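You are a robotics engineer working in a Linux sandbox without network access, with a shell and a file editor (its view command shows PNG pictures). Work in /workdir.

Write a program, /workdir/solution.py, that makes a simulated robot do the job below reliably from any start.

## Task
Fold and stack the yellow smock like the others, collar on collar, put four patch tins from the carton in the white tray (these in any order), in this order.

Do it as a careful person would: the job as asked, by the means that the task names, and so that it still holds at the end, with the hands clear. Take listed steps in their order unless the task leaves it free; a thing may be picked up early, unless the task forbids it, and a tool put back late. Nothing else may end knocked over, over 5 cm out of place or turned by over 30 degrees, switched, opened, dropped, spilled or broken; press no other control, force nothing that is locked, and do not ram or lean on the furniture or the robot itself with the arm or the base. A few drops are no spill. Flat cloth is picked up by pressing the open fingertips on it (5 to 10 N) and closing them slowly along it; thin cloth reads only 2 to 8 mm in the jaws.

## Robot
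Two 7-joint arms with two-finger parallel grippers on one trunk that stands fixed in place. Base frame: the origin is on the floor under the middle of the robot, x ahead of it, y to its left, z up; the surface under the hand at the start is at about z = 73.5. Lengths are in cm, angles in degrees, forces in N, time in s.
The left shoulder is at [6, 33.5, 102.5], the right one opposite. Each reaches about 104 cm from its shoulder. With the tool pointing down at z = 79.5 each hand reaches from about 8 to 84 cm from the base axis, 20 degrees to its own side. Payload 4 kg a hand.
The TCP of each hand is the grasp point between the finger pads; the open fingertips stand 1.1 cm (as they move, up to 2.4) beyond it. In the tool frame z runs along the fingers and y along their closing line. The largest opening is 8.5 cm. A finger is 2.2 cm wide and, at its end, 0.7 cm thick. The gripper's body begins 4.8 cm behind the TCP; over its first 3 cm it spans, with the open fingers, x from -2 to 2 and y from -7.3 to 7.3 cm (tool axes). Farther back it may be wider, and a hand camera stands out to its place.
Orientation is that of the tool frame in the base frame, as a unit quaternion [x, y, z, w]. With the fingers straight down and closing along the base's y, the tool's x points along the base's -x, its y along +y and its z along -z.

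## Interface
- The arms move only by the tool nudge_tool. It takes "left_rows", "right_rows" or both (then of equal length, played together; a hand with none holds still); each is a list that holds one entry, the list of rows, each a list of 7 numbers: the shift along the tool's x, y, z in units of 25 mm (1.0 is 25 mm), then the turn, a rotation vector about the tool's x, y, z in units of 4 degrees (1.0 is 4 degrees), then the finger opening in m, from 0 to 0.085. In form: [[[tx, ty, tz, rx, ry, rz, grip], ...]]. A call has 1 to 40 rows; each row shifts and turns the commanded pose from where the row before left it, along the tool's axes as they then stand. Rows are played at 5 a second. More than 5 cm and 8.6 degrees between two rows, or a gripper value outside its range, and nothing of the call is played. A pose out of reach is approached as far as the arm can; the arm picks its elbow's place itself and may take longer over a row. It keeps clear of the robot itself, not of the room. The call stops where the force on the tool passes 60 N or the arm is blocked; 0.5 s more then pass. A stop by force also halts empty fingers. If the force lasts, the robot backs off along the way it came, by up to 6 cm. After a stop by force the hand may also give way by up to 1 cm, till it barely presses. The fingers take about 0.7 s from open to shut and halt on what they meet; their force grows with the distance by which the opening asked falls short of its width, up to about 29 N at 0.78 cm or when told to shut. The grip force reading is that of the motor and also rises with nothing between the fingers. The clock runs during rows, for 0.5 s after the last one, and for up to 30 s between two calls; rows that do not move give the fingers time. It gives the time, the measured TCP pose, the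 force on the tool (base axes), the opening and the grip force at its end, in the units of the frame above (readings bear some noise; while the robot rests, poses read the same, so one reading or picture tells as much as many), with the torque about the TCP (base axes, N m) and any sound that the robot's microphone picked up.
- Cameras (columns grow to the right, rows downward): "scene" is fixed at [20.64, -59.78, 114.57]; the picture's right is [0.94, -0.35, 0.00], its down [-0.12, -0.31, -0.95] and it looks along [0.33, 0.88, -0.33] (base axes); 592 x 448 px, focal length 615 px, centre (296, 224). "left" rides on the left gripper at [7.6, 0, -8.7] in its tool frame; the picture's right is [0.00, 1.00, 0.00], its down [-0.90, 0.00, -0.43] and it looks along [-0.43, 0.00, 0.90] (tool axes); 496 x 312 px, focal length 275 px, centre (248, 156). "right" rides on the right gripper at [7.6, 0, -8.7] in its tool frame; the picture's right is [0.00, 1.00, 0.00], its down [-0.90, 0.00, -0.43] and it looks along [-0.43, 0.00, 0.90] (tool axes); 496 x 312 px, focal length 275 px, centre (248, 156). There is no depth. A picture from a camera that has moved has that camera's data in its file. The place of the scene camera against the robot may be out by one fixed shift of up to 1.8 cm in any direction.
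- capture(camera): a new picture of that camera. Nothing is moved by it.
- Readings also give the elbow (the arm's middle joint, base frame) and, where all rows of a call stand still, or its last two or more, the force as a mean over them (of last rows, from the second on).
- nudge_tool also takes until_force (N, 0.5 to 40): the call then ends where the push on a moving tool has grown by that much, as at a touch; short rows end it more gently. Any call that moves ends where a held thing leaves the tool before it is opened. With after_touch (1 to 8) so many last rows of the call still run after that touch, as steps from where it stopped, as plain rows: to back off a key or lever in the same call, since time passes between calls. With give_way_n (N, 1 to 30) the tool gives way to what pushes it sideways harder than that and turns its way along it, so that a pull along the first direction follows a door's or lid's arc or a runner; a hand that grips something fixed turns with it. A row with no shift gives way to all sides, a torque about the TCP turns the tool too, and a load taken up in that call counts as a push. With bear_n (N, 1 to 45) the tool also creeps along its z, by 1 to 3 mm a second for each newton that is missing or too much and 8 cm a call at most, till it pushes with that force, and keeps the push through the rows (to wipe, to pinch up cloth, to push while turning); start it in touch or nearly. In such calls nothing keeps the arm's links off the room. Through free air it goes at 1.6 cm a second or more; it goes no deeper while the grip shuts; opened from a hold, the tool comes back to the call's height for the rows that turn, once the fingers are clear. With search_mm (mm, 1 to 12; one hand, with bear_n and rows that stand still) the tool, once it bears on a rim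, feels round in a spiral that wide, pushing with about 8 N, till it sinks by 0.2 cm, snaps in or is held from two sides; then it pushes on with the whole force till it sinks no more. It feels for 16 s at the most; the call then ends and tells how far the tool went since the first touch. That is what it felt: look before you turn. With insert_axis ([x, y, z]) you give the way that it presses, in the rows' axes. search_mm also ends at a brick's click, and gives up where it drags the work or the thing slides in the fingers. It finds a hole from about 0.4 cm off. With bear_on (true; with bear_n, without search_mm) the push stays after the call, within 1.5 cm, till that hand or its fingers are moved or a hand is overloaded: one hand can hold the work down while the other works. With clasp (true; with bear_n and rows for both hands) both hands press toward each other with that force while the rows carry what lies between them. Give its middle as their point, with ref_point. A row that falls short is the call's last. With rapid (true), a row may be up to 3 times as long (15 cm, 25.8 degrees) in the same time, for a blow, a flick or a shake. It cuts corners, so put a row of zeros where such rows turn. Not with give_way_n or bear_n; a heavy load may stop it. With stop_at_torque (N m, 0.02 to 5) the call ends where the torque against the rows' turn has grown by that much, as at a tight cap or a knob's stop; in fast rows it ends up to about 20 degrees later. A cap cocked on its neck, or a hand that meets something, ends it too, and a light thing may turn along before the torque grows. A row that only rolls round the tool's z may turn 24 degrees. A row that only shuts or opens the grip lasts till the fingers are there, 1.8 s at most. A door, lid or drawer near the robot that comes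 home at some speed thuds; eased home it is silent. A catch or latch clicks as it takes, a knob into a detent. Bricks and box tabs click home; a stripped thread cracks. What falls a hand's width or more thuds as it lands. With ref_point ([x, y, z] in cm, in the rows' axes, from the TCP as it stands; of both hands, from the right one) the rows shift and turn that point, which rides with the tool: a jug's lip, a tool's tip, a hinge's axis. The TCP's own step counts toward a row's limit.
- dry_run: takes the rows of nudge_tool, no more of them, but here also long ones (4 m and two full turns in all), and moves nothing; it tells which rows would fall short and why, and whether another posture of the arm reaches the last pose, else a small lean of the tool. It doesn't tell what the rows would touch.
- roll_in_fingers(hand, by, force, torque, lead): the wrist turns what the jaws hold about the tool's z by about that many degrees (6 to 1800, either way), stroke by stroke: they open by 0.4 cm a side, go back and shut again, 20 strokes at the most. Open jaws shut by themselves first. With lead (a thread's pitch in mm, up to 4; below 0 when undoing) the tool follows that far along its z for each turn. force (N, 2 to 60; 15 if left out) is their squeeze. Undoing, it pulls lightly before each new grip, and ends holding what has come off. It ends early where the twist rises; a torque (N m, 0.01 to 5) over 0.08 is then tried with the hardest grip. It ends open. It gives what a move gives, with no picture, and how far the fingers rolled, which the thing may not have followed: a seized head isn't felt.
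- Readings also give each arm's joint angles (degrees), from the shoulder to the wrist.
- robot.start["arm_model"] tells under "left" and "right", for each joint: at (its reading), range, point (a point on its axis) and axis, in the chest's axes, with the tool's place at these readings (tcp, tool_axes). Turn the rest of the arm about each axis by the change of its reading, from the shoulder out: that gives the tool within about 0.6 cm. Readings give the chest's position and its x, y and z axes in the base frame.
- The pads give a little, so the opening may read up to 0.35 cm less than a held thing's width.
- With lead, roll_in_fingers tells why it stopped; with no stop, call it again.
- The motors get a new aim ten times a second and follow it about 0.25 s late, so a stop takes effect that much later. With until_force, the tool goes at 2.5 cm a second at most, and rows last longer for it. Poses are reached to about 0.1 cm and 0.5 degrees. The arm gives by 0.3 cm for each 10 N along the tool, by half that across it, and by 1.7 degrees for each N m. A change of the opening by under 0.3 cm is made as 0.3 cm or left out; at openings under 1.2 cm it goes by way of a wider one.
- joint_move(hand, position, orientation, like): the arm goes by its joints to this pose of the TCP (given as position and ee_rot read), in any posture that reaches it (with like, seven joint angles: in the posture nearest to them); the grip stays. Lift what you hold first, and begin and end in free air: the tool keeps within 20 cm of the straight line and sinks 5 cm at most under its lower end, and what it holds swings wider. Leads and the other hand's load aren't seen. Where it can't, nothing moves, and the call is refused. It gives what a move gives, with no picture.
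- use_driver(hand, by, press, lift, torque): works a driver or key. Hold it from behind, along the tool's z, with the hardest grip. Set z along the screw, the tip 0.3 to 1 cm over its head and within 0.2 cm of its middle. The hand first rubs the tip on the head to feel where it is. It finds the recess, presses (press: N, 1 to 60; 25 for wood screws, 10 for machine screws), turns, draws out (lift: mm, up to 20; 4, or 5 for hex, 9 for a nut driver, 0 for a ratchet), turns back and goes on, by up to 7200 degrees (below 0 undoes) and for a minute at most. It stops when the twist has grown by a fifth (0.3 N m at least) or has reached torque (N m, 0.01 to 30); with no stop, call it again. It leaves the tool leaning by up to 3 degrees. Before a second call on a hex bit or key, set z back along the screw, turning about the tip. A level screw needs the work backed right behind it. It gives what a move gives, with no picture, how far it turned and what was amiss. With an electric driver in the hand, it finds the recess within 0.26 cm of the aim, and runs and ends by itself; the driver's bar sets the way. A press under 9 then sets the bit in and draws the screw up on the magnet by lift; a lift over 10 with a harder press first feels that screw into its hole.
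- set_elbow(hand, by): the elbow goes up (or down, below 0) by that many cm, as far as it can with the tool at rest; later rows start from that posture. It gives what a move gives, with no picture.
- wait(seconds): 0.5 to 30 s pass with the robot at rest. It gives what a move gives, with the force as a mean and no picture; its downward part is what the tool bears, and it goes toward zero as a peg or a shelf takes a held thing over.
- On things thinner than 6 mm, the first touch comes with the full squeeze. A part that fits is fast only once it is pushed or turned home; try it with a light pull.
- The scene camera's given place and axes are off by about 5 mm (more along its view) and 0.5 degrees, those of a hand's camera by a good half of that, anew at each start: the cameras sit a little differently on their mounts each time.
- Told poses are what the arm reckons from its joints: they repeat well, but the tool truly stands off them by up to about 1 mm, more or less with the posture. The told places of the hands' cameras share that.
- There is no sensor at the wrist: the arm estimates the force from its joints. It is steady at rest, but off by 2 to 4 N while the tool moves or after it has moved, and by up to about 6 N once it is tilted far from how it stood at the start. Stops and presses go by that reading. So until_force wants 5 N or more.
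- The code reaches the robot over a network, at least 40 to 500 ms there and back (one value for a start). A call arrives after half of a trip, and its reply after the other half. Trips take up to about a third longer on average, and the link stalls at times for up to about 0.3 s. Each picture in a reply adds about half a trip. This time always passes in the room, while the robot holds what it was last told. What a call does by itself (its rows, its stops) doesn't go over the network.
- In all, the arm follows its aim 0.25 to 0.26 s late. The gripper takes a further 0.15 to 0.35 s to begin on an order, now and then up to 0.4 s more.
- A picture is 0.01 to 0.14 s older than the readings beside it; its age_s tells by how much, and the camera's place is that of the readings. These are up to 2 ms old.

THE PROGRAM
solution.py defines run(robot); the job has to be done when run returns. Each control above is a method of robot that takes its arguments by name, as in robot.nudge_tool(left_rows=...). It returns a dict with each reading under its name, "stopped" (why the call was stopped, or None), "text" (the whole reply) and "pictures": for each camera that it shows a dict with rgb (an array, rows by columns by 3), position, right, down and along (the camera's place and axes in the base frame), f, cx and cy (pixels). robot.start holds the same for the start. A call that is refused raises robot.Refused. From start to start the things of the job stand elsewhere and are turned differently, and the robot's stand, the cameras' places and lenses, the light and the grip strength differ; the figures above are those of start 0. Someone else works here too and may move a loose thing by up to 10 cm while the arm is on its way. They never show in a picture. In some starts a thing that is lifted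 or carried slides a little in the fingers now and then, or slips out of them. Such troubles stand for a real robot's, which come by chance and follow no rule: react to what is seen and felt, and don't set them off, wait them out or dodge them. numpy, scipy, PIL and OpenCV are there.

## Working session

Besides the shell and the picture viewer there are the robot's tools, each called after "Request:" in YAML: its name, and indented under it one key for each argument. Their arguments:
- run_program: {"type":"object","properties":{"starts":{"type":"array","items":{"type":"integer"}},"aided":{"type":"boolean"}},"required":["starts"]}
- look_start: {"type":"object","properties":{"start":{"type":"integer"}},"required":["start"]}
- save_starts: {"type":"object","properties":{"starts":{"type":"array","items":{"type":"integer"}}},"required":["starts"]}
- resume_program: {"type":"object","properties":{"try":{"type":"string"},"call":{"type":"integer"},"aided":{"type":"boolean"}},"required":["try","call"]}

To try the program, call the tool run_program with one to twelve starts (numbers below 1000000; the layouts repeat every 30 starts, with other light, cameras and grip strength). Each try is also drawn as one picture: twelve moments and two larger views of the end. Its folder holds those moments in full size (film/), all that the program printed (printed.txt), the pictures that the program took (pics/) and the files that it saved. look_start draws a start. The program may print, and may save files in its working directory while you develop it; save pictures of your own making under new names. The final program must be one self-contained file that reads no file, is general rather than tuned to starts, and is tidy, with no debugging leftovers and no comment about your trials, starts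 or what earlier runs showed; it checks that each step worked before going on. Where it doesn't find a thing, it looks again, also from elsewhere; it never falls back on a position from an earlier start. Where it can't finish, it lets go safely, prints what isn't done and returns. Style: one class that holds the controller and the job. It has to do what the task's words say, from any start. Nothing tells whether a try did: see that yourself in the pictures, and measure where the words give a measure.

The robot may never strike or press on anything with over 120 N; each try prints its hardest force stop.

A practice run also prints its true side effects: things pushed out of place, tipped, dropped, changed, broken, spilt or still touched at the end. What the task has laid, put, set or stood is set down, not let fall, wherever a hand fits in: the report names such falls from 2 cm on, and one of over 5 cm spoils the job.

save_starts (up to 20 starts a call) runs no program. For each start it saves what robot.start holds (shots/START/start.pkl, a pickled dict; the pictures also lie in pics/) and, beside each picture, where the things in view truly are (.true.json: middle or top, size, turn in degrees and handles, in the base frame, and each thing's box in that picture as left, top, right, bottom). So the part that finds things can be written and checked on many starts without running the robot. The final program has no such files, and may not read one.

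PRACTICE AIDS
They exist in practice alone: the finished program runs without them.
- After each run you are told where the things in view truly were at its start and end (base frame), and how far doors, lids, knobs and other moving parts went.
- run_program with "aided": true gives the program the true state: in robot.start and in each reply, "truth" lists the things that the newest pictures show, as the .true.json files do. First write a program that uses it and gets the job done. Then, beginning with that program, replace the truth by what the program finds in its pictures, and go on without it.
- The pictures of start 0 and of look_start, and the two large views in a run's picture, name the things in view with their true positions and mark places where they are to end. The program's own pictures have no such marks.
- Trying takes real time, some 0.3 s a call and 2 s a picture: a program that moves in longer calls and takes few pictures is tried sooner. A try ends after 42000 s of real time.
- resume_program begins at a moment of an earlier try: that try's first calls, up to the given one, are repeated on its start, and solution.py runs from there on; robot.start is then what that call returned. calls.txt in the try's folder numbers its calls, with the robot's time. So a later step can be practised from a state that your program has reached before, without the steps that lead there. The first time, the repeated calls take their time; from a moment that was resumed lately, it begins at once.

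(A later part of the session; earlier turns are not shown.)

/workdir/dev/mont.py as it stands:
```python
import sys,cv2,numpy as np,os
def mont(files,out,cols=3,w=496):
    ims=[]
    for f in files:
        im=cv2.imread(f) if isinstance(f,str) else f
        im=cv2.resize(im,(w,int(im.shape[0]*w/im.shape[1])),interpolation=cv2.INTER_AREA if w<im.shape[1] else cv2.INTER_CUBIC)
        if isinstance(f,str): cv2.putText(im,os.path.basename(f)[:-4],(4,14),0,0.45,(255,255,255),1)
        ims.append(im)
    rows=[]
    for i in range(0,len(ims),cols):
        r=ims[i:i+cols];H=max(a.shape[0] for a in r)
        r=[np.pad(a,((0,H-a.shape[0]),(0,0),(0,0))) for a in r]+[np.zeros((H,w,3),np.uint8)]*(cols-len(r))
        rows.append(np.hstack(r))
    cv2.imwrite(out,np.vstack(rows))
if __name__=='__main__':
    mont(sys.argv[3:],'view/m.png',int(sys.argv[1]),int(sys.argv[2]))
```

Request:
run_program:
  starts: [1,2,7,12,13,16,25,26]
  aided: true

```text
start 1: the program ran to its end; ended at 151 s after 80 calls; force stops 0; side effects: none; picture: runs/008_start1/film.png
truly, at the start (base frame, cm): yellow rain smock middle [51.0, -12.0, 73.9], its own corners (two of the hem, then the upper outer ends) [[24.5, 5.3, 74.2], [25.6, -30.4, 74.7], [64.3, -38.7, 74.5], [62.4, 15.6, 74.5]], the middle of its top edge [73.4, -11.2, 73.7], 100% lying open; patch tin middle [68.9, 29.4, 75.2], turned -149.0 degrees; white tray top [74.0, 47.4, 73.9], turned -89.0 degrees; patch tin middle [71.9, 17.6, 75.2], turned -80.0 degrees; patch tin middle [64.6, 21.7, 75.2], turned -126.0 degrees; patch tin middle [76.2, 25.3, 75.2], turned -103.0 degrees; folded rain smock middle [35.8, 30.1, 79.6], turned -89.0 degrees; folded rain smock middle [36.0, 31.0, 77.5],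 turned -89.0 degrees; folded rain smock middle [35.6, 30.0, 75.6], turned -90.0 degrees; brown work board middle [36.0, 30.1, 74.0], turned -90.0 degrees; carton middle [70.4, 23.5, 74.2], turned -119.0 degrees; order tray middle [74.0, 47.4, 75.0], turned -89.0 degrees
truly, at the end (base frame, cm): yellow rain smock middle [42.4, 24.4, 81.4], its own corners (two of the hem, then the upper outer ends) [[29.8, 29.7, 81.6], [45.5, 13.7, 73.6], [52.2, 16.0, 73.7], [35.3, 28.8, 80.7]], the middle of its top edge [47.0, 27.1, 80.8], 31% lying open; patch tin middle [68.9, 29.4, 75.2], turned -149.0 degrees; white tray top [74.0, 47.4, 73.9], turned -89.0 degrees; patch tin middle [71.9, 17.6, 75.2], turned -80.0 degrees; patch tin middle [64.6, 21.7, 75.2], turned -126.0 degrees; patch tin middle [76.2, 25.3, 75.2], turned -103.0 degrees; folded rain smock middle [35.8, 30.1, 79.6], turned -89.0 degrees; folded rain smock middle [36.0, 31.0, 77.5], turned -89.0 degrees; folded rain smock middle [35.6, 30.0, 75.6], turned -90.0 degrees; brown work board middle [36.0, 30.1, 74.0], turned -90.0 degrees; carton middle [70.4, 23.5, 74.2], turned -119.0 degrees
fold1 v 12.2 edge [11.3 11.2 11.5] shift [0.5 0.2] 0.3 fit 0.16
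f1 TRUE hem,hem,sl,sl,neck [[0.1, 6.1], [0.1, -16.9], [38.1, -27.1], [35.3, 3.5], [48.2, -0.2]] top 76.3
fold2 v 12.8 edges [[-13.4, 12.6], [-13.4, 12.6], [-13.4, 12.3]] shift [-0.2 -0.5] -0.0 fit 0.14
f2 TRUE hem,hem,sl,sl,neck [[0.5, 7.7], [0.7, -10.0], [36.1, -6.3], [35.4, 5.5], [48.4, 0.3]] top 76.7
SHORT 136.1 None right hand out of reach, approached as far as the arm can: row 13 (row 13: joint 4 at its end (1 is at the shoulder); short by 3.2 cm and 4.0 degrees)
SHORT 137.8 None right hand out of reach, approached as far as the arm can: row 1 (row 1: joint 4 at its end (1 is at the shoulder); short by 1.6 cm and 3.0 degrees)
SHORT 140.5 None right hand out of reach, approached as far as the arm can: row 2 (row 2: joint 4 at its end (1 is at the shoulder); short by 3.5 cm and 0.0 degrees)
SHORT 141.7 None right hand out of reach, approached as far as the arm can: row 1 (row 1: joint 4 at its end (1 is at the shoulder); short by 3.7 cm and 0.0 degrees)
end TRUE hem,hem,sl,sl,neck [[10.5, 5.7], [-5.6, -10.0], [-3.3, -16.7], [9.5, 0.2], [7.8, -11.5]] top 92.6

start 2: the program ran to its end; ended at 145 s after 80 calls; force stops 0; side effects: none; picture: runs/008_start2/film.png
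truly, at the start (base frame, cm): yellow rain smock middle [51.0, -2.0, 73.9], its own corners (two of the hem, then the upper outer ends) [[25.2, 16.3, 74.2], [24.9, -19.4, 74.7], [63.1, -29.3, 74.5], [63.5, 25.1, 74.5]], the middle of its top edge [73.4, -2.2, 73.7], 100% lying open; patch tin middle [74.3, 26.4, 75.2], turned -49.0 degrees; white tray top [64.3, 60.4, 73.9], turned -102.0 degrees; patch tin middle [79.9, 32.7, 75.2], turned -3.0 degrees; patch tin middle [73.3, 38.5, 75.2], turned -26.0 degrees; patch tin middle [67.7, 32.3, 75.2], turned -72.0 degrees; folded rain smock middle [36.2, 37.7, 79.6], turned -86.0 degrees; folded rain smock middle [36.2, 39.0, 77.5], turned -86.0 degrees; folded rain smock middle [36.0, 37.7, 75.6], turned -87.0 degrees; brown work board middle [36.4, 37.8, 74.0], turned -86.0 degrees
truly, at the end (base frame, cm): yellow rain smock middle [35.8, 37.7, 81.8], its own corners (two of the hem, then the upper outer ends) [[41.1, 45.6, 80.7], [35.0, 23.7, 74.2], [36.8, 30.8, 81.1], [43.4, 48.3, 81.4]], the middle of its top edge [50.3, 38.0, 80.3], 39% lying open; patch tin middle [74.3, 26.4, 75.2], turned -49.0 degrees; white tray top [64.3, 60.4, 73.9], turned -102.0 degrees; patch tin middle [79.9, 32.7, 75.2], turned -3.0 degrees; patch tin middle [73.3, 38.5, 75.2], turned -26.0 degrees; patch tin middle [67.7, 32.3, 75.2], turned -72.0 degrees; folded rain smock middle [36.2, 37.7, 79.6], turned -86.0 degrees; folded rain smock middle [36.2, 39.0, 77.5], turned -86.0 degrees; folded rain smock middle [36.0, 37.7, 75.6], turned -87.0 degrees; brown work board middle [36.4, 37.8, 74.0], turned -86.0 degrees; carton middle [73.8, 32.5, 74.2], turned -42.0 degrees
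fold1 v 11.7 edge [11.2 10.9 11.3] shift [0.1 0.2] -0.6 fit 0.25
f1 TRUE hem,hem,sl,sl,neck [[-0.1, 17.9], [0.4, -6.1], [34.7, -6.9], [37.8, 27.3], [48.1, 0.5]] top 75.9
fold2 v 11.9 edges [[-12.3, 11.0], [-11.7, 11.3], [-12.2, 11.5]] shift [0.2 0.3] 0.0 fit 0.18
f2 TRUE hem,hem,sl,sl,neck [[0.3, 6.5], [0.4, -8.1], [34.5, -8.6], [34.7, 5.7], [48.2, 0.1]] top 76.7
SHORT 129.5 None right hand out of reach, approached as far as the arm can: row 9 (row 9: joint 4 at its end (1 is at the shoulder); short by 1.5 cm and 0.0 degrees)
end TRUE hem,hem,sl,sl,neck [[17.3, 7.4], [9.7, -14.0], [12.0, -7.1], [19.8, 9.9], [26.0, -0.8]] top 84.8

start 7: the program ran to its end; ended at 173 s after 80 calls; force stops 0; side effects: none; picture: runs/008_start7/film.png
truly, at the start (base frame, cm): yellow rain smock middle [51.0, -16.9, 73.9], its own corners (two of the hem, then the upper outer ends) [[23.9, -0.5, 74.2], [26.2, -36.2, 74.7], [65.1, -43.2, 74.5], [61.5, 11.0, 74.5]], the middle of its top edge [73.3, -15.5, 73.7], 100% lying open; patch tin middle [78.1, 28.8, 75.2], turned 66.0 degrees; white tray top [69.9, 47.6, 73.9], turned -81.0 degrees; patch tin middle [81.8, 21.3, 75.2], turned 20.0 degrees; patch tin middle [70.2, 24.9, 75.2], turned 43.0 degrees; patch tin middle [74.0, 17.4, 75.2], turned -3.0 degrees; folded rain smock middle [38.2, 28.5, 79.6], turned -84.0 degrees; folded rain smock middle [38.0, 29.7, 77.5], turned -83.0 degrees; folded rain smock middle [37.9, 28.4, 75.6], turned -85.0 degrees; brown work board middle [38.4, 28.5, 74.0], turned -84.0 degrees; order tray middle [69.9, 47.6, 75.0], turned -81.0 degrees; carton middle [76.0, 23.1, 74.2], turned 27.0 degrees
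truly, at the end (base frame, cm): yellow rain smock middle [37.5, 27.7, 81.5], its own corners (two of the hem, then the upper outer ends) [[46.9, 39.5, 80.7], [44.5, 13.6, 73.7], [44.9, 26.4, 81.1], [41.1, 31.0, 81.1]], the middle of its top edge [50.6, 30.2, 80.4], 38% lying open; patch tin middle [78.1, 28.8, 75.2], turned 66.0 degrees; white tray top [69.9, 47.6, 73.9], turned -81.0 degrees; patch tin middle [81.8, 21.3, 75.2], turned 20.0 degrees; patch tin middle [70.2, 24.9, 75.2], turned 43.0 degrees; patch tin middle [74.0, 17.4, 75.2], turned -3.0 degrees; folded rain smock middle [38.2, 28.5, 79.6], turned -84.0 degrees; folded rain smock middle [38.0, 29.7, 77.5], turned -83.0 degrees; folded rain smock middle [37.9, 28.4, 75.6], turned -85.0 degrees; brown work board middle [38.4, 28.5, 74.0], turned -84.0 degrees; carton middle [76.0, 23.1, 74.2], turned 27.0 degrees
fold1 v 11.6 edge [12.5 11.6 11.7] shift [ 0.4 -0.8] 1.9 fit 0.17
f1 TRUE hem,hem,sl,sl,neck [[0.3, 9.3], [-0.1, -17.8], [38.1, -27.4], [35.1, 6.3], [48.1, -0.3]] top 76.1
fold2 v 10.9 edges [[-11.0, 13.1], [-10.6, 12.5], [-10.7, 12.5]] shift [0.1 0.3] -1.3 fit 0.28
f2 TRUE hem,hem,sl,sl,neck [[0.1, 9.7], [0.4, -4.9], [38.7, 4.0], [34.9, 8.2], [48.0, -0.1]] top 76.8
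SHORT 151.8 None right hand out of reach, approached as far as the arm can: row 10 (row 10: joint 4 at its end (1 is at the shoulder); short by 1.2 cm and 0.0 degrees)
end TRUE hem,hem,sl,sl,neck [[22.0, 9.7], [16.4, -15.7], [18.4, -3.0], [15.2, 2.0], [24.5, 0.0]] top 84.8

start 12: the program ran to its end; ended at 153 s after 80 calls; force stops 0; side effects: none; picture: runs/008_start12/film.png
truly, at the start (base frame, cm): yellow rain smock middle [51.0, -22.0, 73.9], its own corners (two of the hem, then the upper outer ends) [[25.0, -3.9, 74.2], [25.1, -39.7, 74.7], [63.4, -49.1, 74.5], [63.3, 5.2, 74.5]], the middle of its top edge [73.4, -21.9, 73.7], 100% lying open; patch tin middle [71.3, 22.2, 75.2], turned 81.0 degrees; white tray top [71.1, 40.5, 73.9], turned -82.0 degrees; patch tin middle [76.9, 16.0, 75.2], turned 35.0 degrees; patch tin middle [70.3, 10.1, 75.2], turned 12.0 degrees; patch tin middle [64.7, 16.4, 75.2], turned 58.0 degrees; folded rain smock middle [38.0, 22.5, 79.6], turned -98.0 degrees; folded rain smock middle [38.8, 23.0, 77.5], turned -98.0 degrees; folded rain smock middle [37.7, 22.5, 75.6], turned -99.0 degrees; brown work board middle [38.2, 22.5, 74.0], turned -98.0 degrees; order tray middle [71.1, 40.5, 75.0], turned -82.0 degrees; carton middle [70.8, 16.2, 74.2], turned 42.0 degrees
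truly, at the end (base frame, cm): yellow rain smock middle [36.6, 23.3, 81.7], its own corners (two of the hem, then the upper outer ends) [[48.0, 33.1, 81.2], [45.7, 13.1, 81.4], [40.8, 24.3, 81.3], [43.0, 25.6, 81.4]], the middle of its top edge [49.8, 20.8, 80.7], 35% lying open; patch tin middle [71.3, 22.2, 75.2], turned 81.0 degrees; white tray top [71.1, 40.5, 73.9], turned -82.0 degrees; patch tin middle [76.9, 16.0, 75.2], turned 35.0 degrees; patch tin middle [70.3, 10.1, 75.2], turned 12.0 degrees; patch tin middle [64.7, 16.4, 75.2], turned 58.0 degrees; folded rain smock middle [38.0, 22.5, 79.6], turned -98.0 degrees; folded rain smock middle [38.8, 23.0, 77.5], turned -98.0 degrees; folded rain smock middle [37.7, 22.5, 75.6], turned -99.0 degrees; brown work board middle [38.2, 22.5, 74.0], turned -98.0 degrees; carton middle [70.8, 16.2, 74.2], turned 42.0 degrees
fold1 v 11.7 edge [12.1 11.6 11.8] shift [ 0.4 -0.8] 1.0 fit 0.17
f1 TRUE hem,hem,sl,sl,neck [[0.4, 8.2], [0.4, -18.0], [38.6, -27.2], [34.9, 10.0], [48.4, -0.1]] top 76.4
fold2 v 11.1 edges [[-11.4, 12.9], [-11.2, 12.5], [-11.1, 12.3]] shift [-0.1  0. ] -0.4 fit 0.22
f2 TRUE hem,hem,sl,sl,neck [[0.4, 9.6], [1.1, -6.3], [36.6, -0.6], [34.9, 11.8], [48.5, 0.0]] top 76.5
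end TRUE hem,hem,sl,sl,neck [[20.5, 11.6], [21.2, -8.5], [14.7, 1.8], [16.7, 3.4], [24.1, -0.3]] top 84.5

start 13: the program ran to its end; ended at 158 s after 80 calls; force stops 0; side effects: none; picture: runs/008_start13/film.png
truly, at the start (base frame, cm): yellow rain smock middle [51.0, -2.0, 73.9], its own corners (two of the hem, then the upper outer ends) [[25.2, 16.4, 74.2], [24.9, -19.4, 74.7], [63.1, -29.3, 74.5], [63.6, 25.1, 74.5]], the middle of its top edge [73.4, -2.2, 73.7], 100% lying open; patch tin middle [76.5, 41.6, 75.2], turned 97.0 degrees; white tray top [58.5, 60.9, 73.9], turned -92.0 degrees; patch tin middle [68.3, 39.5, 75.2], turned 143.0 degrees; patch tin middle [78.6, 33.0, 75.2], turned 74.0 degrees; patch tin middle [70.5, 31.0, 75.2], turned 120.0 degrees; order tray middle [58.5, 60.9, 75.0], turned -92.0 degrees; folded rain smock middle [39.1, 35.6, 79.6], turned -91.0 degrees; folded rain smock middle [39.5, 36.4, 77.5], turned -90.0 degrees; folded rain smock middle [38.8, 35.5, 75.6], turned -92.0 degrees; brown work board middle [39.3, 35.6, 74.0], turned -91.0 degrees; carton middle [73.5, 36.3, 74.2], turned 104.0 degrees
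truly, at the end (base frame, cm): yellow rain smock middle [37.4, 34.9, 81.0], its own corners (two of the hem, then the upper outer ends) [[46.4, 42.3, 82.5], [41.8, 24.2, 75.5], [36.8, 20.0, 73.6], [44.2, 41.4, 82.2]], the middle of its top edge [51.2, 36.9, 80.6], 41% lying open; patch tin middle [76.5, 41.6, 75.2], turned 97.0 degrees; white tray top [58.5, 60.9, 73.9], turned -92.0 degrees; patch tin middle [68.3, 39.5, 75.2], turned 143.0 degrees; patch tin middle [78.6, 33.0, 75.2], turned 74.0 degrees; patch tin middle [70.5, 31.0, 75.2], turned 120.0 degrees; folded rain smock middle [39.1, 35.6, 79.6], turned -91.0 degrees; folded rain smock middle [39.4, 36.4, 77.5], turned -90.0 degrees; folded rain smock middle [38.8, 35.5, 75.6], turned -92.0 degrees; brown work board middle [39.3, 35.6, 74.0], turned -91.0 degrees; carton middle [73.5, 36.3, 74.2], turned 104.0 degrees
fold1 v 11.7 edge [11.7 11.2 11.2] shift [0.2 0. ] -1.0 fit 0.2
f1 TRUE hem,hem,sl,sl,neck [[-0.0, 17.6], [0.6, -6.0], [35.5, -1.2], [38.2, 26.8], [48.2, -0.0]] top 76.3
fold2 v 11.7 edges [[-13.0, 11.3], [-12.6, 11.5], [-12.3, 12.0]] shift [-0.1  1. ] -0.8 fit 0.24
f2 TRUE hem,hem,sl,sl,neck [[0.5, 6.3], [0.8, -7.9], [35.6, -3.1], [38.6, -1.0], [48.2, -0.2]] top 76.8
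SHORT 140.8 None right hand out of reach, approached as far as the arm can: row 9 (row 9: joint 4 at its end (1 is at the shoulder); short by 0.9 cm and 0.0 degrees)
end TRUE hem,hem,sl,sl,neck [[19.9, 6.4], [15.3, -11.7], [10.3, -15.9], [17.7, 5.5], [24.7, 1.0]] top 85.1

start 16: the program ran to its end; ended at 144 s after 80 calls; force stops 0; side effects: none; picture: runs/008_start16/film.png
truly, at the start (base frame, cm): yellow rain smock middle [51.0, -7.0, 73.9], its own corners (two of the hem, then the upper outer ends) [[24.2, 9.9, 74.2], [25.9, -25.8, 74.7], [64.7, -33.5, 74.5], [62.0, 20.8, 74.5]], the middle of its top edge [73.4, -5.8, 73.7], 100% lying open; patch tin middle [75.1, 24.4, 75.2], turned -102.0 degrees; white tray top [65.9, 57.6, 73.9], turned -101.0 degrees; patch tin middle [82.0, 29.9, 75.2], turned -125.0 degrees; patch tin middle [76.7, 36.4, 75.2], turned -171.0 degrees; patch tin middle [69.8, 30.9, 75.2], turned -148.0 degrees; folded rain smock middle [37.7, 38.2, 79.6], turned -85.0 degrees; folded rain smock middle [37.6, 39.5, 77.5], turned -85.0 degrees; folded rain smock middle [37.4, 38.2, 75.6], turned -86.0 degrees; brown work board middle [37.9, 38.3, 74.0], turned -86.0 degrees; order tray middle [65.9, 57.6, 75.0], turned -101.0 degrees; carton middle [75.9, 30.4, 74.2], turned -141.0 degrees
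truly, at the end (base frame, cm): yellow rain smock middle [47.5, 38.6, 80.4], its own corners (two of the hem, then the upper outer ends) [[40.4, 44.0, 80.7], [40.8, 25.4, 74.2], [45.8, 24.9, 74.2], [48.2, 48.8, 80.5]], the middle of its top edge [54.3, 39.5, 74.3], 34% lying open; patch tin middle [75.1, 24.4, 75.2], turned -102.0 degrees; white tray top [65.9, 57.6, 73.9], turned -101.0 degrees; patch tin middle [82.0, 29.9, 75.2], turned -125.0 degrees; patch tin middle [76.7, 36.4, 75.2], turned -171.0 degrees; patch tin middle [69.8, 30.9, 75.2], turned -148.0 degrees; folded rain smock middle [37.7, 38.2, 79.6], turned -85.0 degrees; folded rain smock middle [37.6, 39.5, 77.5], turned -85.0 degrees; folded rain smock middle [37.4, 38.2, 75.6], turned -86.0 degrees; brown work board middle [37.9, 38.3, 74.0], turned -86.0 degrees; carton middle [75.9, 30.4, 74.2], turned -141.0 degrees
fold1 v 11.5 edge [11.5 11.  10.9] shift [ 0.3 -0.3] 1.5 fit 0.12
f1 TRUE hem,hem,sl,sl,neck [[0.2, 7.0], [0.4, -17.6], [38.8, -27.0], [35.3, 4.8], [48.4, 0.3]] top 76.2
fold2 v 11.5 edges [[-12.3, 12.0], [-12.3, 11.7], [-12.5, 11.4]] shift [-0.2  0. ] 0.1 fit 0.25
f2 TRUE hem,hem,sl,sl,neck [[0.4, 7.9], [0.9, -8.0], [35.0, -9.5], [35.5, 6.2], [48.4, 0.3]] top 76.3
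SHORT 126.3 None right hand out of reach, approached as far as the arm can: row 8 (row 8: joint 4 at its end (1 is at the shoulder); short by 0.5 cm and 0.0 degrees)
SHORT 130.1 None right hand out of reach, approached as far as the arm can: row 8 (row 8: joint 4 at its end (1 is at the shoulder); short by 1.2 cm and 0.0 degrees)
SHORT 134.9 None right hand out of reach, approached as far as the arm can: row 2 (row 2: joint 4 at its end (1 is at the shoulder); short by 2.2 cm and 0.0 degrees)
SHORT 137.3 None right hand out of reach, approached as far as the arm can: row 1 (row 1: joint 4 at its end (1 is at the shoulder); short by 3.1 cm and 0.0 degrees)
end TRUE hem,hem,sl,sl,neck [[15.1, 5.5], [13.7, -13.1], [18.7, -14.0], [23.3, 9.5], [28.5, -0.3]] top 89.2

start 25: the program ran to its end; ended at 126 s after 80 calls; force stops 0; side effects: none; picture: runs/008_start25/film.png
truly, at the start (base frame, cm): yellow rain smock middle [51.0, -12.0, 73.9], its own corners (two of the hem, then the upper outer ends) [[25.2, 6.3, 74.2], [24.9, -29.4, 74.7], [63.1, -39.3, 74.5], [63.5, 15.1, 74.5]], the middle of its top edge [73.4, -12.2, 73.7], 100% lying open; patch tin middle [71.3, 29.6, 75.2], turned -138.0 degrees; white tray top [64.5, 50.3, 73.9], turned -100.0 degrees; patch tin middle [79.3, 27.0, 75.2], turned -92.0 degrees; patch tin middle [76.7, 18.6, 75.2], turned -69.0 degrees; patch tin middle [68.7, 21.2, 75.2], turned -115.0 degrees; order tray middle [64.5, 50.3, 75.0], turned -100.0 degrees; folded rain smock middle [37.0, 25.8, 79.6], turned -83.0 degrees; folded rain smock middle [36.8, 27.0, 77.5], turned -83.0 degrees; folded rain smock middle [36.7, 25.8, 75.6], turned -84.0 degrees; brown work board middle [37.2, 25.9, 74.0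], turned -83.0 degrees; carton middle [74.0, 24.1, 74.2], turned -108.0 degrees
truly, at the end (base frame, cm): yellow rain smock middle [35.2, 24.5, 81.8], its own corners (two of the hem, then the upper outer ends) [[45.0, 32.3, 81.1], [44.4, 12.1, 76.1], [38.9, 23.0, 81.9], [38.5, 29.7, 81.3]], the middle of its top edge [49.2, 26.1, 80.6], 36% lying open; patch tin middle [71.3, 29.6, 75.2], turned -138.0 degrees; white tray top [64.5, 50.3, 73.9], turned -100.0 degrees; patch tin middle [79.3, 27.0, 75.2], turned -92.0 degrees; patch tin middle [76.7, 18.6, 75.2], turned -69.0 degrees; patch tin middle [68.7, 21.2, 75.2], turned -115.0 degrees; folded rain smock middle [37.0, 25.8, 79.6], turned -83.0 degrees; folded rain smock middle [36.8, 27.0, 77.5], turned -83.0 degrees; folded rain smock middle [36.7, 25.8, 75.6], turned -84.0 degrees; brown work board middle [37.2, 25.9, 74.0], turned -83.0 degrees
fold1 v 11.6 edge [11.  11.4 11.5] shift [0.7 0.7] -0.6 fit 0.21
f1 TRUE hem,hem,sl,sl,neck [[0.3, 4.8], [0.4, -15.8], [38.3, -27.6], [34.0, 3.2], [48.1, -0.4]] top 76.2
fold2 v 11.5 edges [[-8.9, 13.4], [-9.4, 14.1], [-10.5, 12.8]] shift [-0.  -2.7] 2.9 fit 0.28
f2 TRUE hem,hem,sl,sl,neck [[1.1, 7.1], [0.6, -4.2], [36.6, -3.1], [34.2, 5.7], [48.6, -0.2]] top 76.5
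SHORT 113.3 None right hand out of reach, approached as far as the arm can: row 9 (row 9: joint 4 at its end (1 is at the shoulder); short by 0.7 cm and 0.0 degrees)
end TRUE hem,hem,sl,sl,neck [[20.9, 5.3], [17.9, -14.7], [13.7, -3.2], [14.1, 3.5], [24.3, -1.4]] top 85.7

start 26: the program ran to its end; ended at 145 s after 80 calls; force stops 0; side effects: none; picture: runs/008_start26/film.png
truly, at the start (base frame, cm): yellow rain smock middle [51.0, -12.0, 73.9], its own corners (two of the hem, then the upper outer ends) [[25.0, 6.1, 74.2], [25.1, -29.6, 74.7], [63.4, -39.1, 74.5], [63.3, 15.2, 74.5]], the middle of its top edge [73.4, -12.0, 73.7], 100% lying open; patch tin middle [68.9, 29.9, 75.2], turned 161.0 degrees; white tray top [63.4, 55.1, 73.9], turned -78.0 degrees; patch tin middle [77.5, 28.0, 75.2], turned 138.0 degrees; patch tin middle [75.7, 19.8, 75.2], turned -176.0 degrees; patch tin middle [67.1, 21.7, 75.2], turned -153.0 degrees; order tray middle [63.4, 55.1, 75.0], turned -78.0 degrees; folded rain smock middle [37.5, 25.6, 79.6], turned -94.0 degrees; folded rain smock middle [38.3, 26.2, 77.5], turned -93.0 degrees; carton middle [72.3, 24.9, 74.2], turned 168.0 degrees; folded rain smock middle [37.2, 25.6, 75.6], turned -95.0 degrees; brown work board middle [37.7, 25.7, 74.0], turned -94.0 degrees
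truly, at the end (base frame, cm): yellow rain smock middle [40.5, 25.3, 80.8], its own corners (two of the hem, then the upper outer ends) [[43.6, 37.0, 74.8], [40.9, 14.3, 76.4], [44.4, 12.5, 74.6], [47.7, 37.6, 79.7]], the middle of its top edge [54.1, 24.4, 79.6], 42% lying open; patch tin middle [68.9, 29.9, 75.2], turned 161.0 degrees; white tray top [63.4, 55.1, 73.9], turned -78.0 degrees; patch tin middle [77.5, 28.0, 75.2], turned 138.0 degrees; patch tin middle [75.7, 19.8, 75.2], turned -176.0 degrees; patch tin middle [67.1, 21.7, 75.2], turned -153.0 degrees; folded rain smock middle [37.4, 25.6, 79.6], turned -94.0 degrees; folded rain smock middle [38.3, 26.2, 77.5], turned -93.0 degrees; folded rain smock middle [37.2, 25.6, 75.6], turned -95.0 degrees; brown work board middle [37.7, 25.7, 74.0], turned -94.0 degrees; carton middle [72.3, 24.9, 74.2], turned 168.0 degrees
fold1 v 11.6 edge [11.7 11.2 11.6] shift [ 0.3 -0.3] 1.5 fit 0.13
f1 TRUE hem,hem,sl,sl,neck [[0.5, 8.6], [0.2, -17.5], [38.6, -27.3], [31.2, 12.3], [48.6, -0.1]] top 76.7
fold2 v 11.4 edges [[-11.9, 12.4], [-11.4, 12.0], [-11.5, 13.0]] shift [-0.1  0.3] -0.2 fit 0.28
f2 TRUE hem,hem,sl,sl,neck [[0.6, 9.5], [0.8, -7.4], [35.5, -5.6], [31.2, 13.7], [48.4, 0.3]] top 76.8
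SHORT 129.3 None right hand out of reach, approached as far as the arm can: row 10 (row 10: joint 4 at its end (1 is at the shoulder); short by 3.1 cm and 0.0 degrees)
end TRUE hem,hem,sl,sl,neck [[17.8, 11.5], [16.4, -11.3], [20.0, -12.9], [21.8, 12.3], [29.0, -0.5]] top 84.9
```

```bash
cd /workdir
ls runs/008_start25/pics/*.png | xargs -n1 basename | tr '\n' ' '; P=runs/008_start25/pics; python3 dev/mont.py 5 360 $(ls $P/*.png | sed -n '11,16p;19,24p;27,38p')
```

```text
000_left.png 000_right.png 000_scene.png 008_left.png 009_right.png 011_left.png 012_right.png 014_left.png 017_left.png 019_left.png 029_left.png 030_right.png 031_scene.png 033_left.png 034_right.png 035_scene.png 041_right.png 043_right.png 053_left.png 054_right.png 055_scene.png 057_left.png 058_right.png 059_scene.png 065_right.png 067_right.png 077_left.png 078_right.png 079_scene.png 081_left.png 082_right.png 083_scene.png 085_left.png 086_right.png 087_scene.png 092_left.png 094_right.png 095_scene.png 
```

View /workdir/view/m.png

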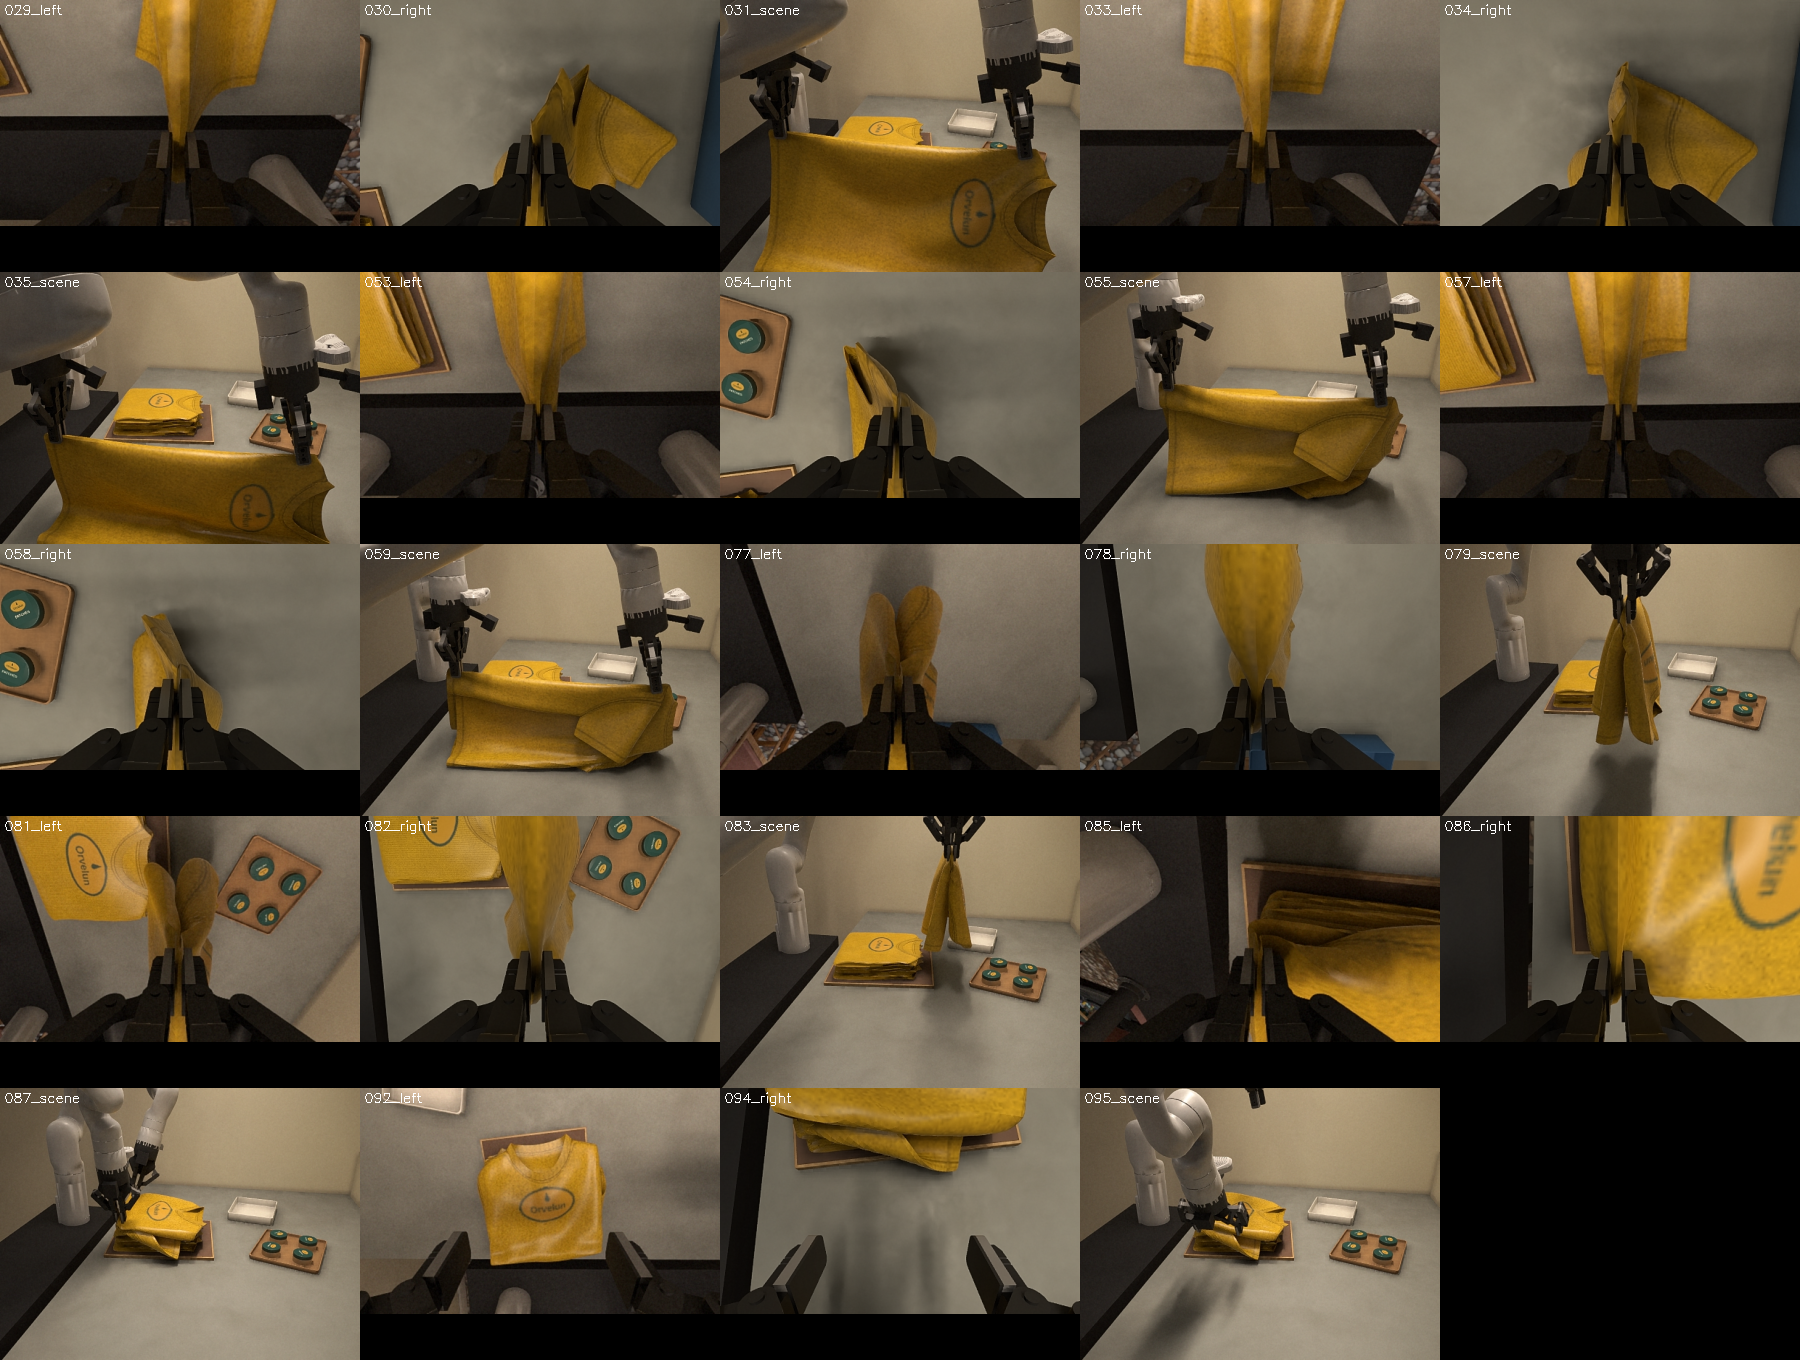

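```bash
cd /workdir; for s in 1 2 7 12 13 16 25 26; do echo -n "$s: "; f=$(find runs/008_start$s -name log.txt); grep -E "^\[" $f | grep -E "o[012]\.[0-9]+ .*o[012]\.[0-9]+ " | sed -E 's/^\[([0-9.]+) \+([0-9.]+)s real ([0-9]+)\].* o([0-9.]+) .* o([0-9.]+) .*/\2s:\4,\5/' | tr '\n' ' '; echo; done; python3 dev/mont.py 6 300 $(for s in 2 7 12 13 16 26; do P=runs/008_start$s/pics; ls $P/*.png | sed -n '25p;27p;29p;32p;36p;37p'; done)
```

```text
1: 6.8s:0.6,0.4 2.7s:0.55,0.4 2.2s:0.55,0.4 2.9s:0.55,0.4 6.9s:0.33,0.4 2.7s:0.33,0.4 2.2s:0.33,0.4 2.7s:0.33,0.4 6.6s:0.65,0.47 3.1s:0.28,0.45 5.1s:0.28,0.4 1.7s:0.28,0.4 
2: 7.0s:0.28,0.32 3.4s:0.28,0.32 2.7s:0.28,0.32 3.2s:0.28,0.32 2.8s:0.8,0.52 2.7s:0.76,0.32 1.9s:0.76,0.36 3.0s:0.76,0.36 7.3s:0.52,0.56 3.2s:0.4,0.52 4.1s:0.24,0.52 5.2s:0.24,0.52 
7: 3.7s:0.77,0.32 3.1s:0.7,0.32 4.1s:0.7,0.32 4.3s:0.77,0.32 3.6s:0.67,0.32 3.7s:0.67,0.32 3.9s:0.67,0.32 4.3s:0.67,0.32 7.1s:0.64,0.35 3.4s:0.45,0.32 5.2s:0.45,0.32 6.1s:0.45,0.32 
12: 7.0s:0.78,0.41 2.5s:0.78,0.41 2.0s:0.78,0.41 4.0s:0.78,0.41 3.3s:0.33,0.33 3.3s:0.33,0.33 2.8s:0.33,0.33 3.9s:0.33,0.33 7.1s:0.63,0.63 3.1s:0.63,0.63 4.8s:0.63,0.63 4.8s:0.63,0.63 
13: 6.9s:0.28,0.36 3.8s:0.24,0.36 3.8s:0.24,0.36 3.7s:0.28,0.36 2.9s:0.6,0.36 3.8s:0.56,0.36 2.8s:0.56,0.36 3.5s:0.32,0.36 4.0s:0.44,0.48 3.1s:0.44,0.32 4.0s:0.44,0.32 5.7s:0.44,0.32 
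16: 3.2s:0.4,0.37 2.6s:0.37,0.37 1.6s:0.37,0.37 2.2s:0.37,0.37 6.8s:0.4,0.37 3.2s:0.4,0.37 2.3s:0.4,0.37 2.0s:0.4,0.37 3.1s:0.87,0.68 3.7s:0.84,0.59 3.1s:0.84,0.53 3.8s:0.84,0.53 
25: 2.3s:0.81,0.55 2.4s:0.81,0.49 1.4s:0.81,0.49 3.1s:0.81,0.52 1.4s:2.99,2.99 2.9s:0.35,0.35 2.6s:0.35,0.35 1.4s:0.35,0.35 2.8s:0.35,0.35 1.4s:2.96,2.96 3.4s:0.41,0.64 3.1s:0.41,0.61 2.9s:0.41,0.61 4.3s:0.41,0.61 1.9s:2.99,2.99 
26: 3.3s:0.4,0.36 2.8s:0.36,0.32 2.4s:0.36,0.32 3.9s:0.36,0.36 2.9s:0.36,0.72 3.4s:0.36,0.28 3.1s:0.36,0.28 3.7s:0.36,0.28 3.4s:0.24,0.24 3.9s:0.24,0.2 3.6s:0.24,0.2 4.9s:0.24,0.2 
```

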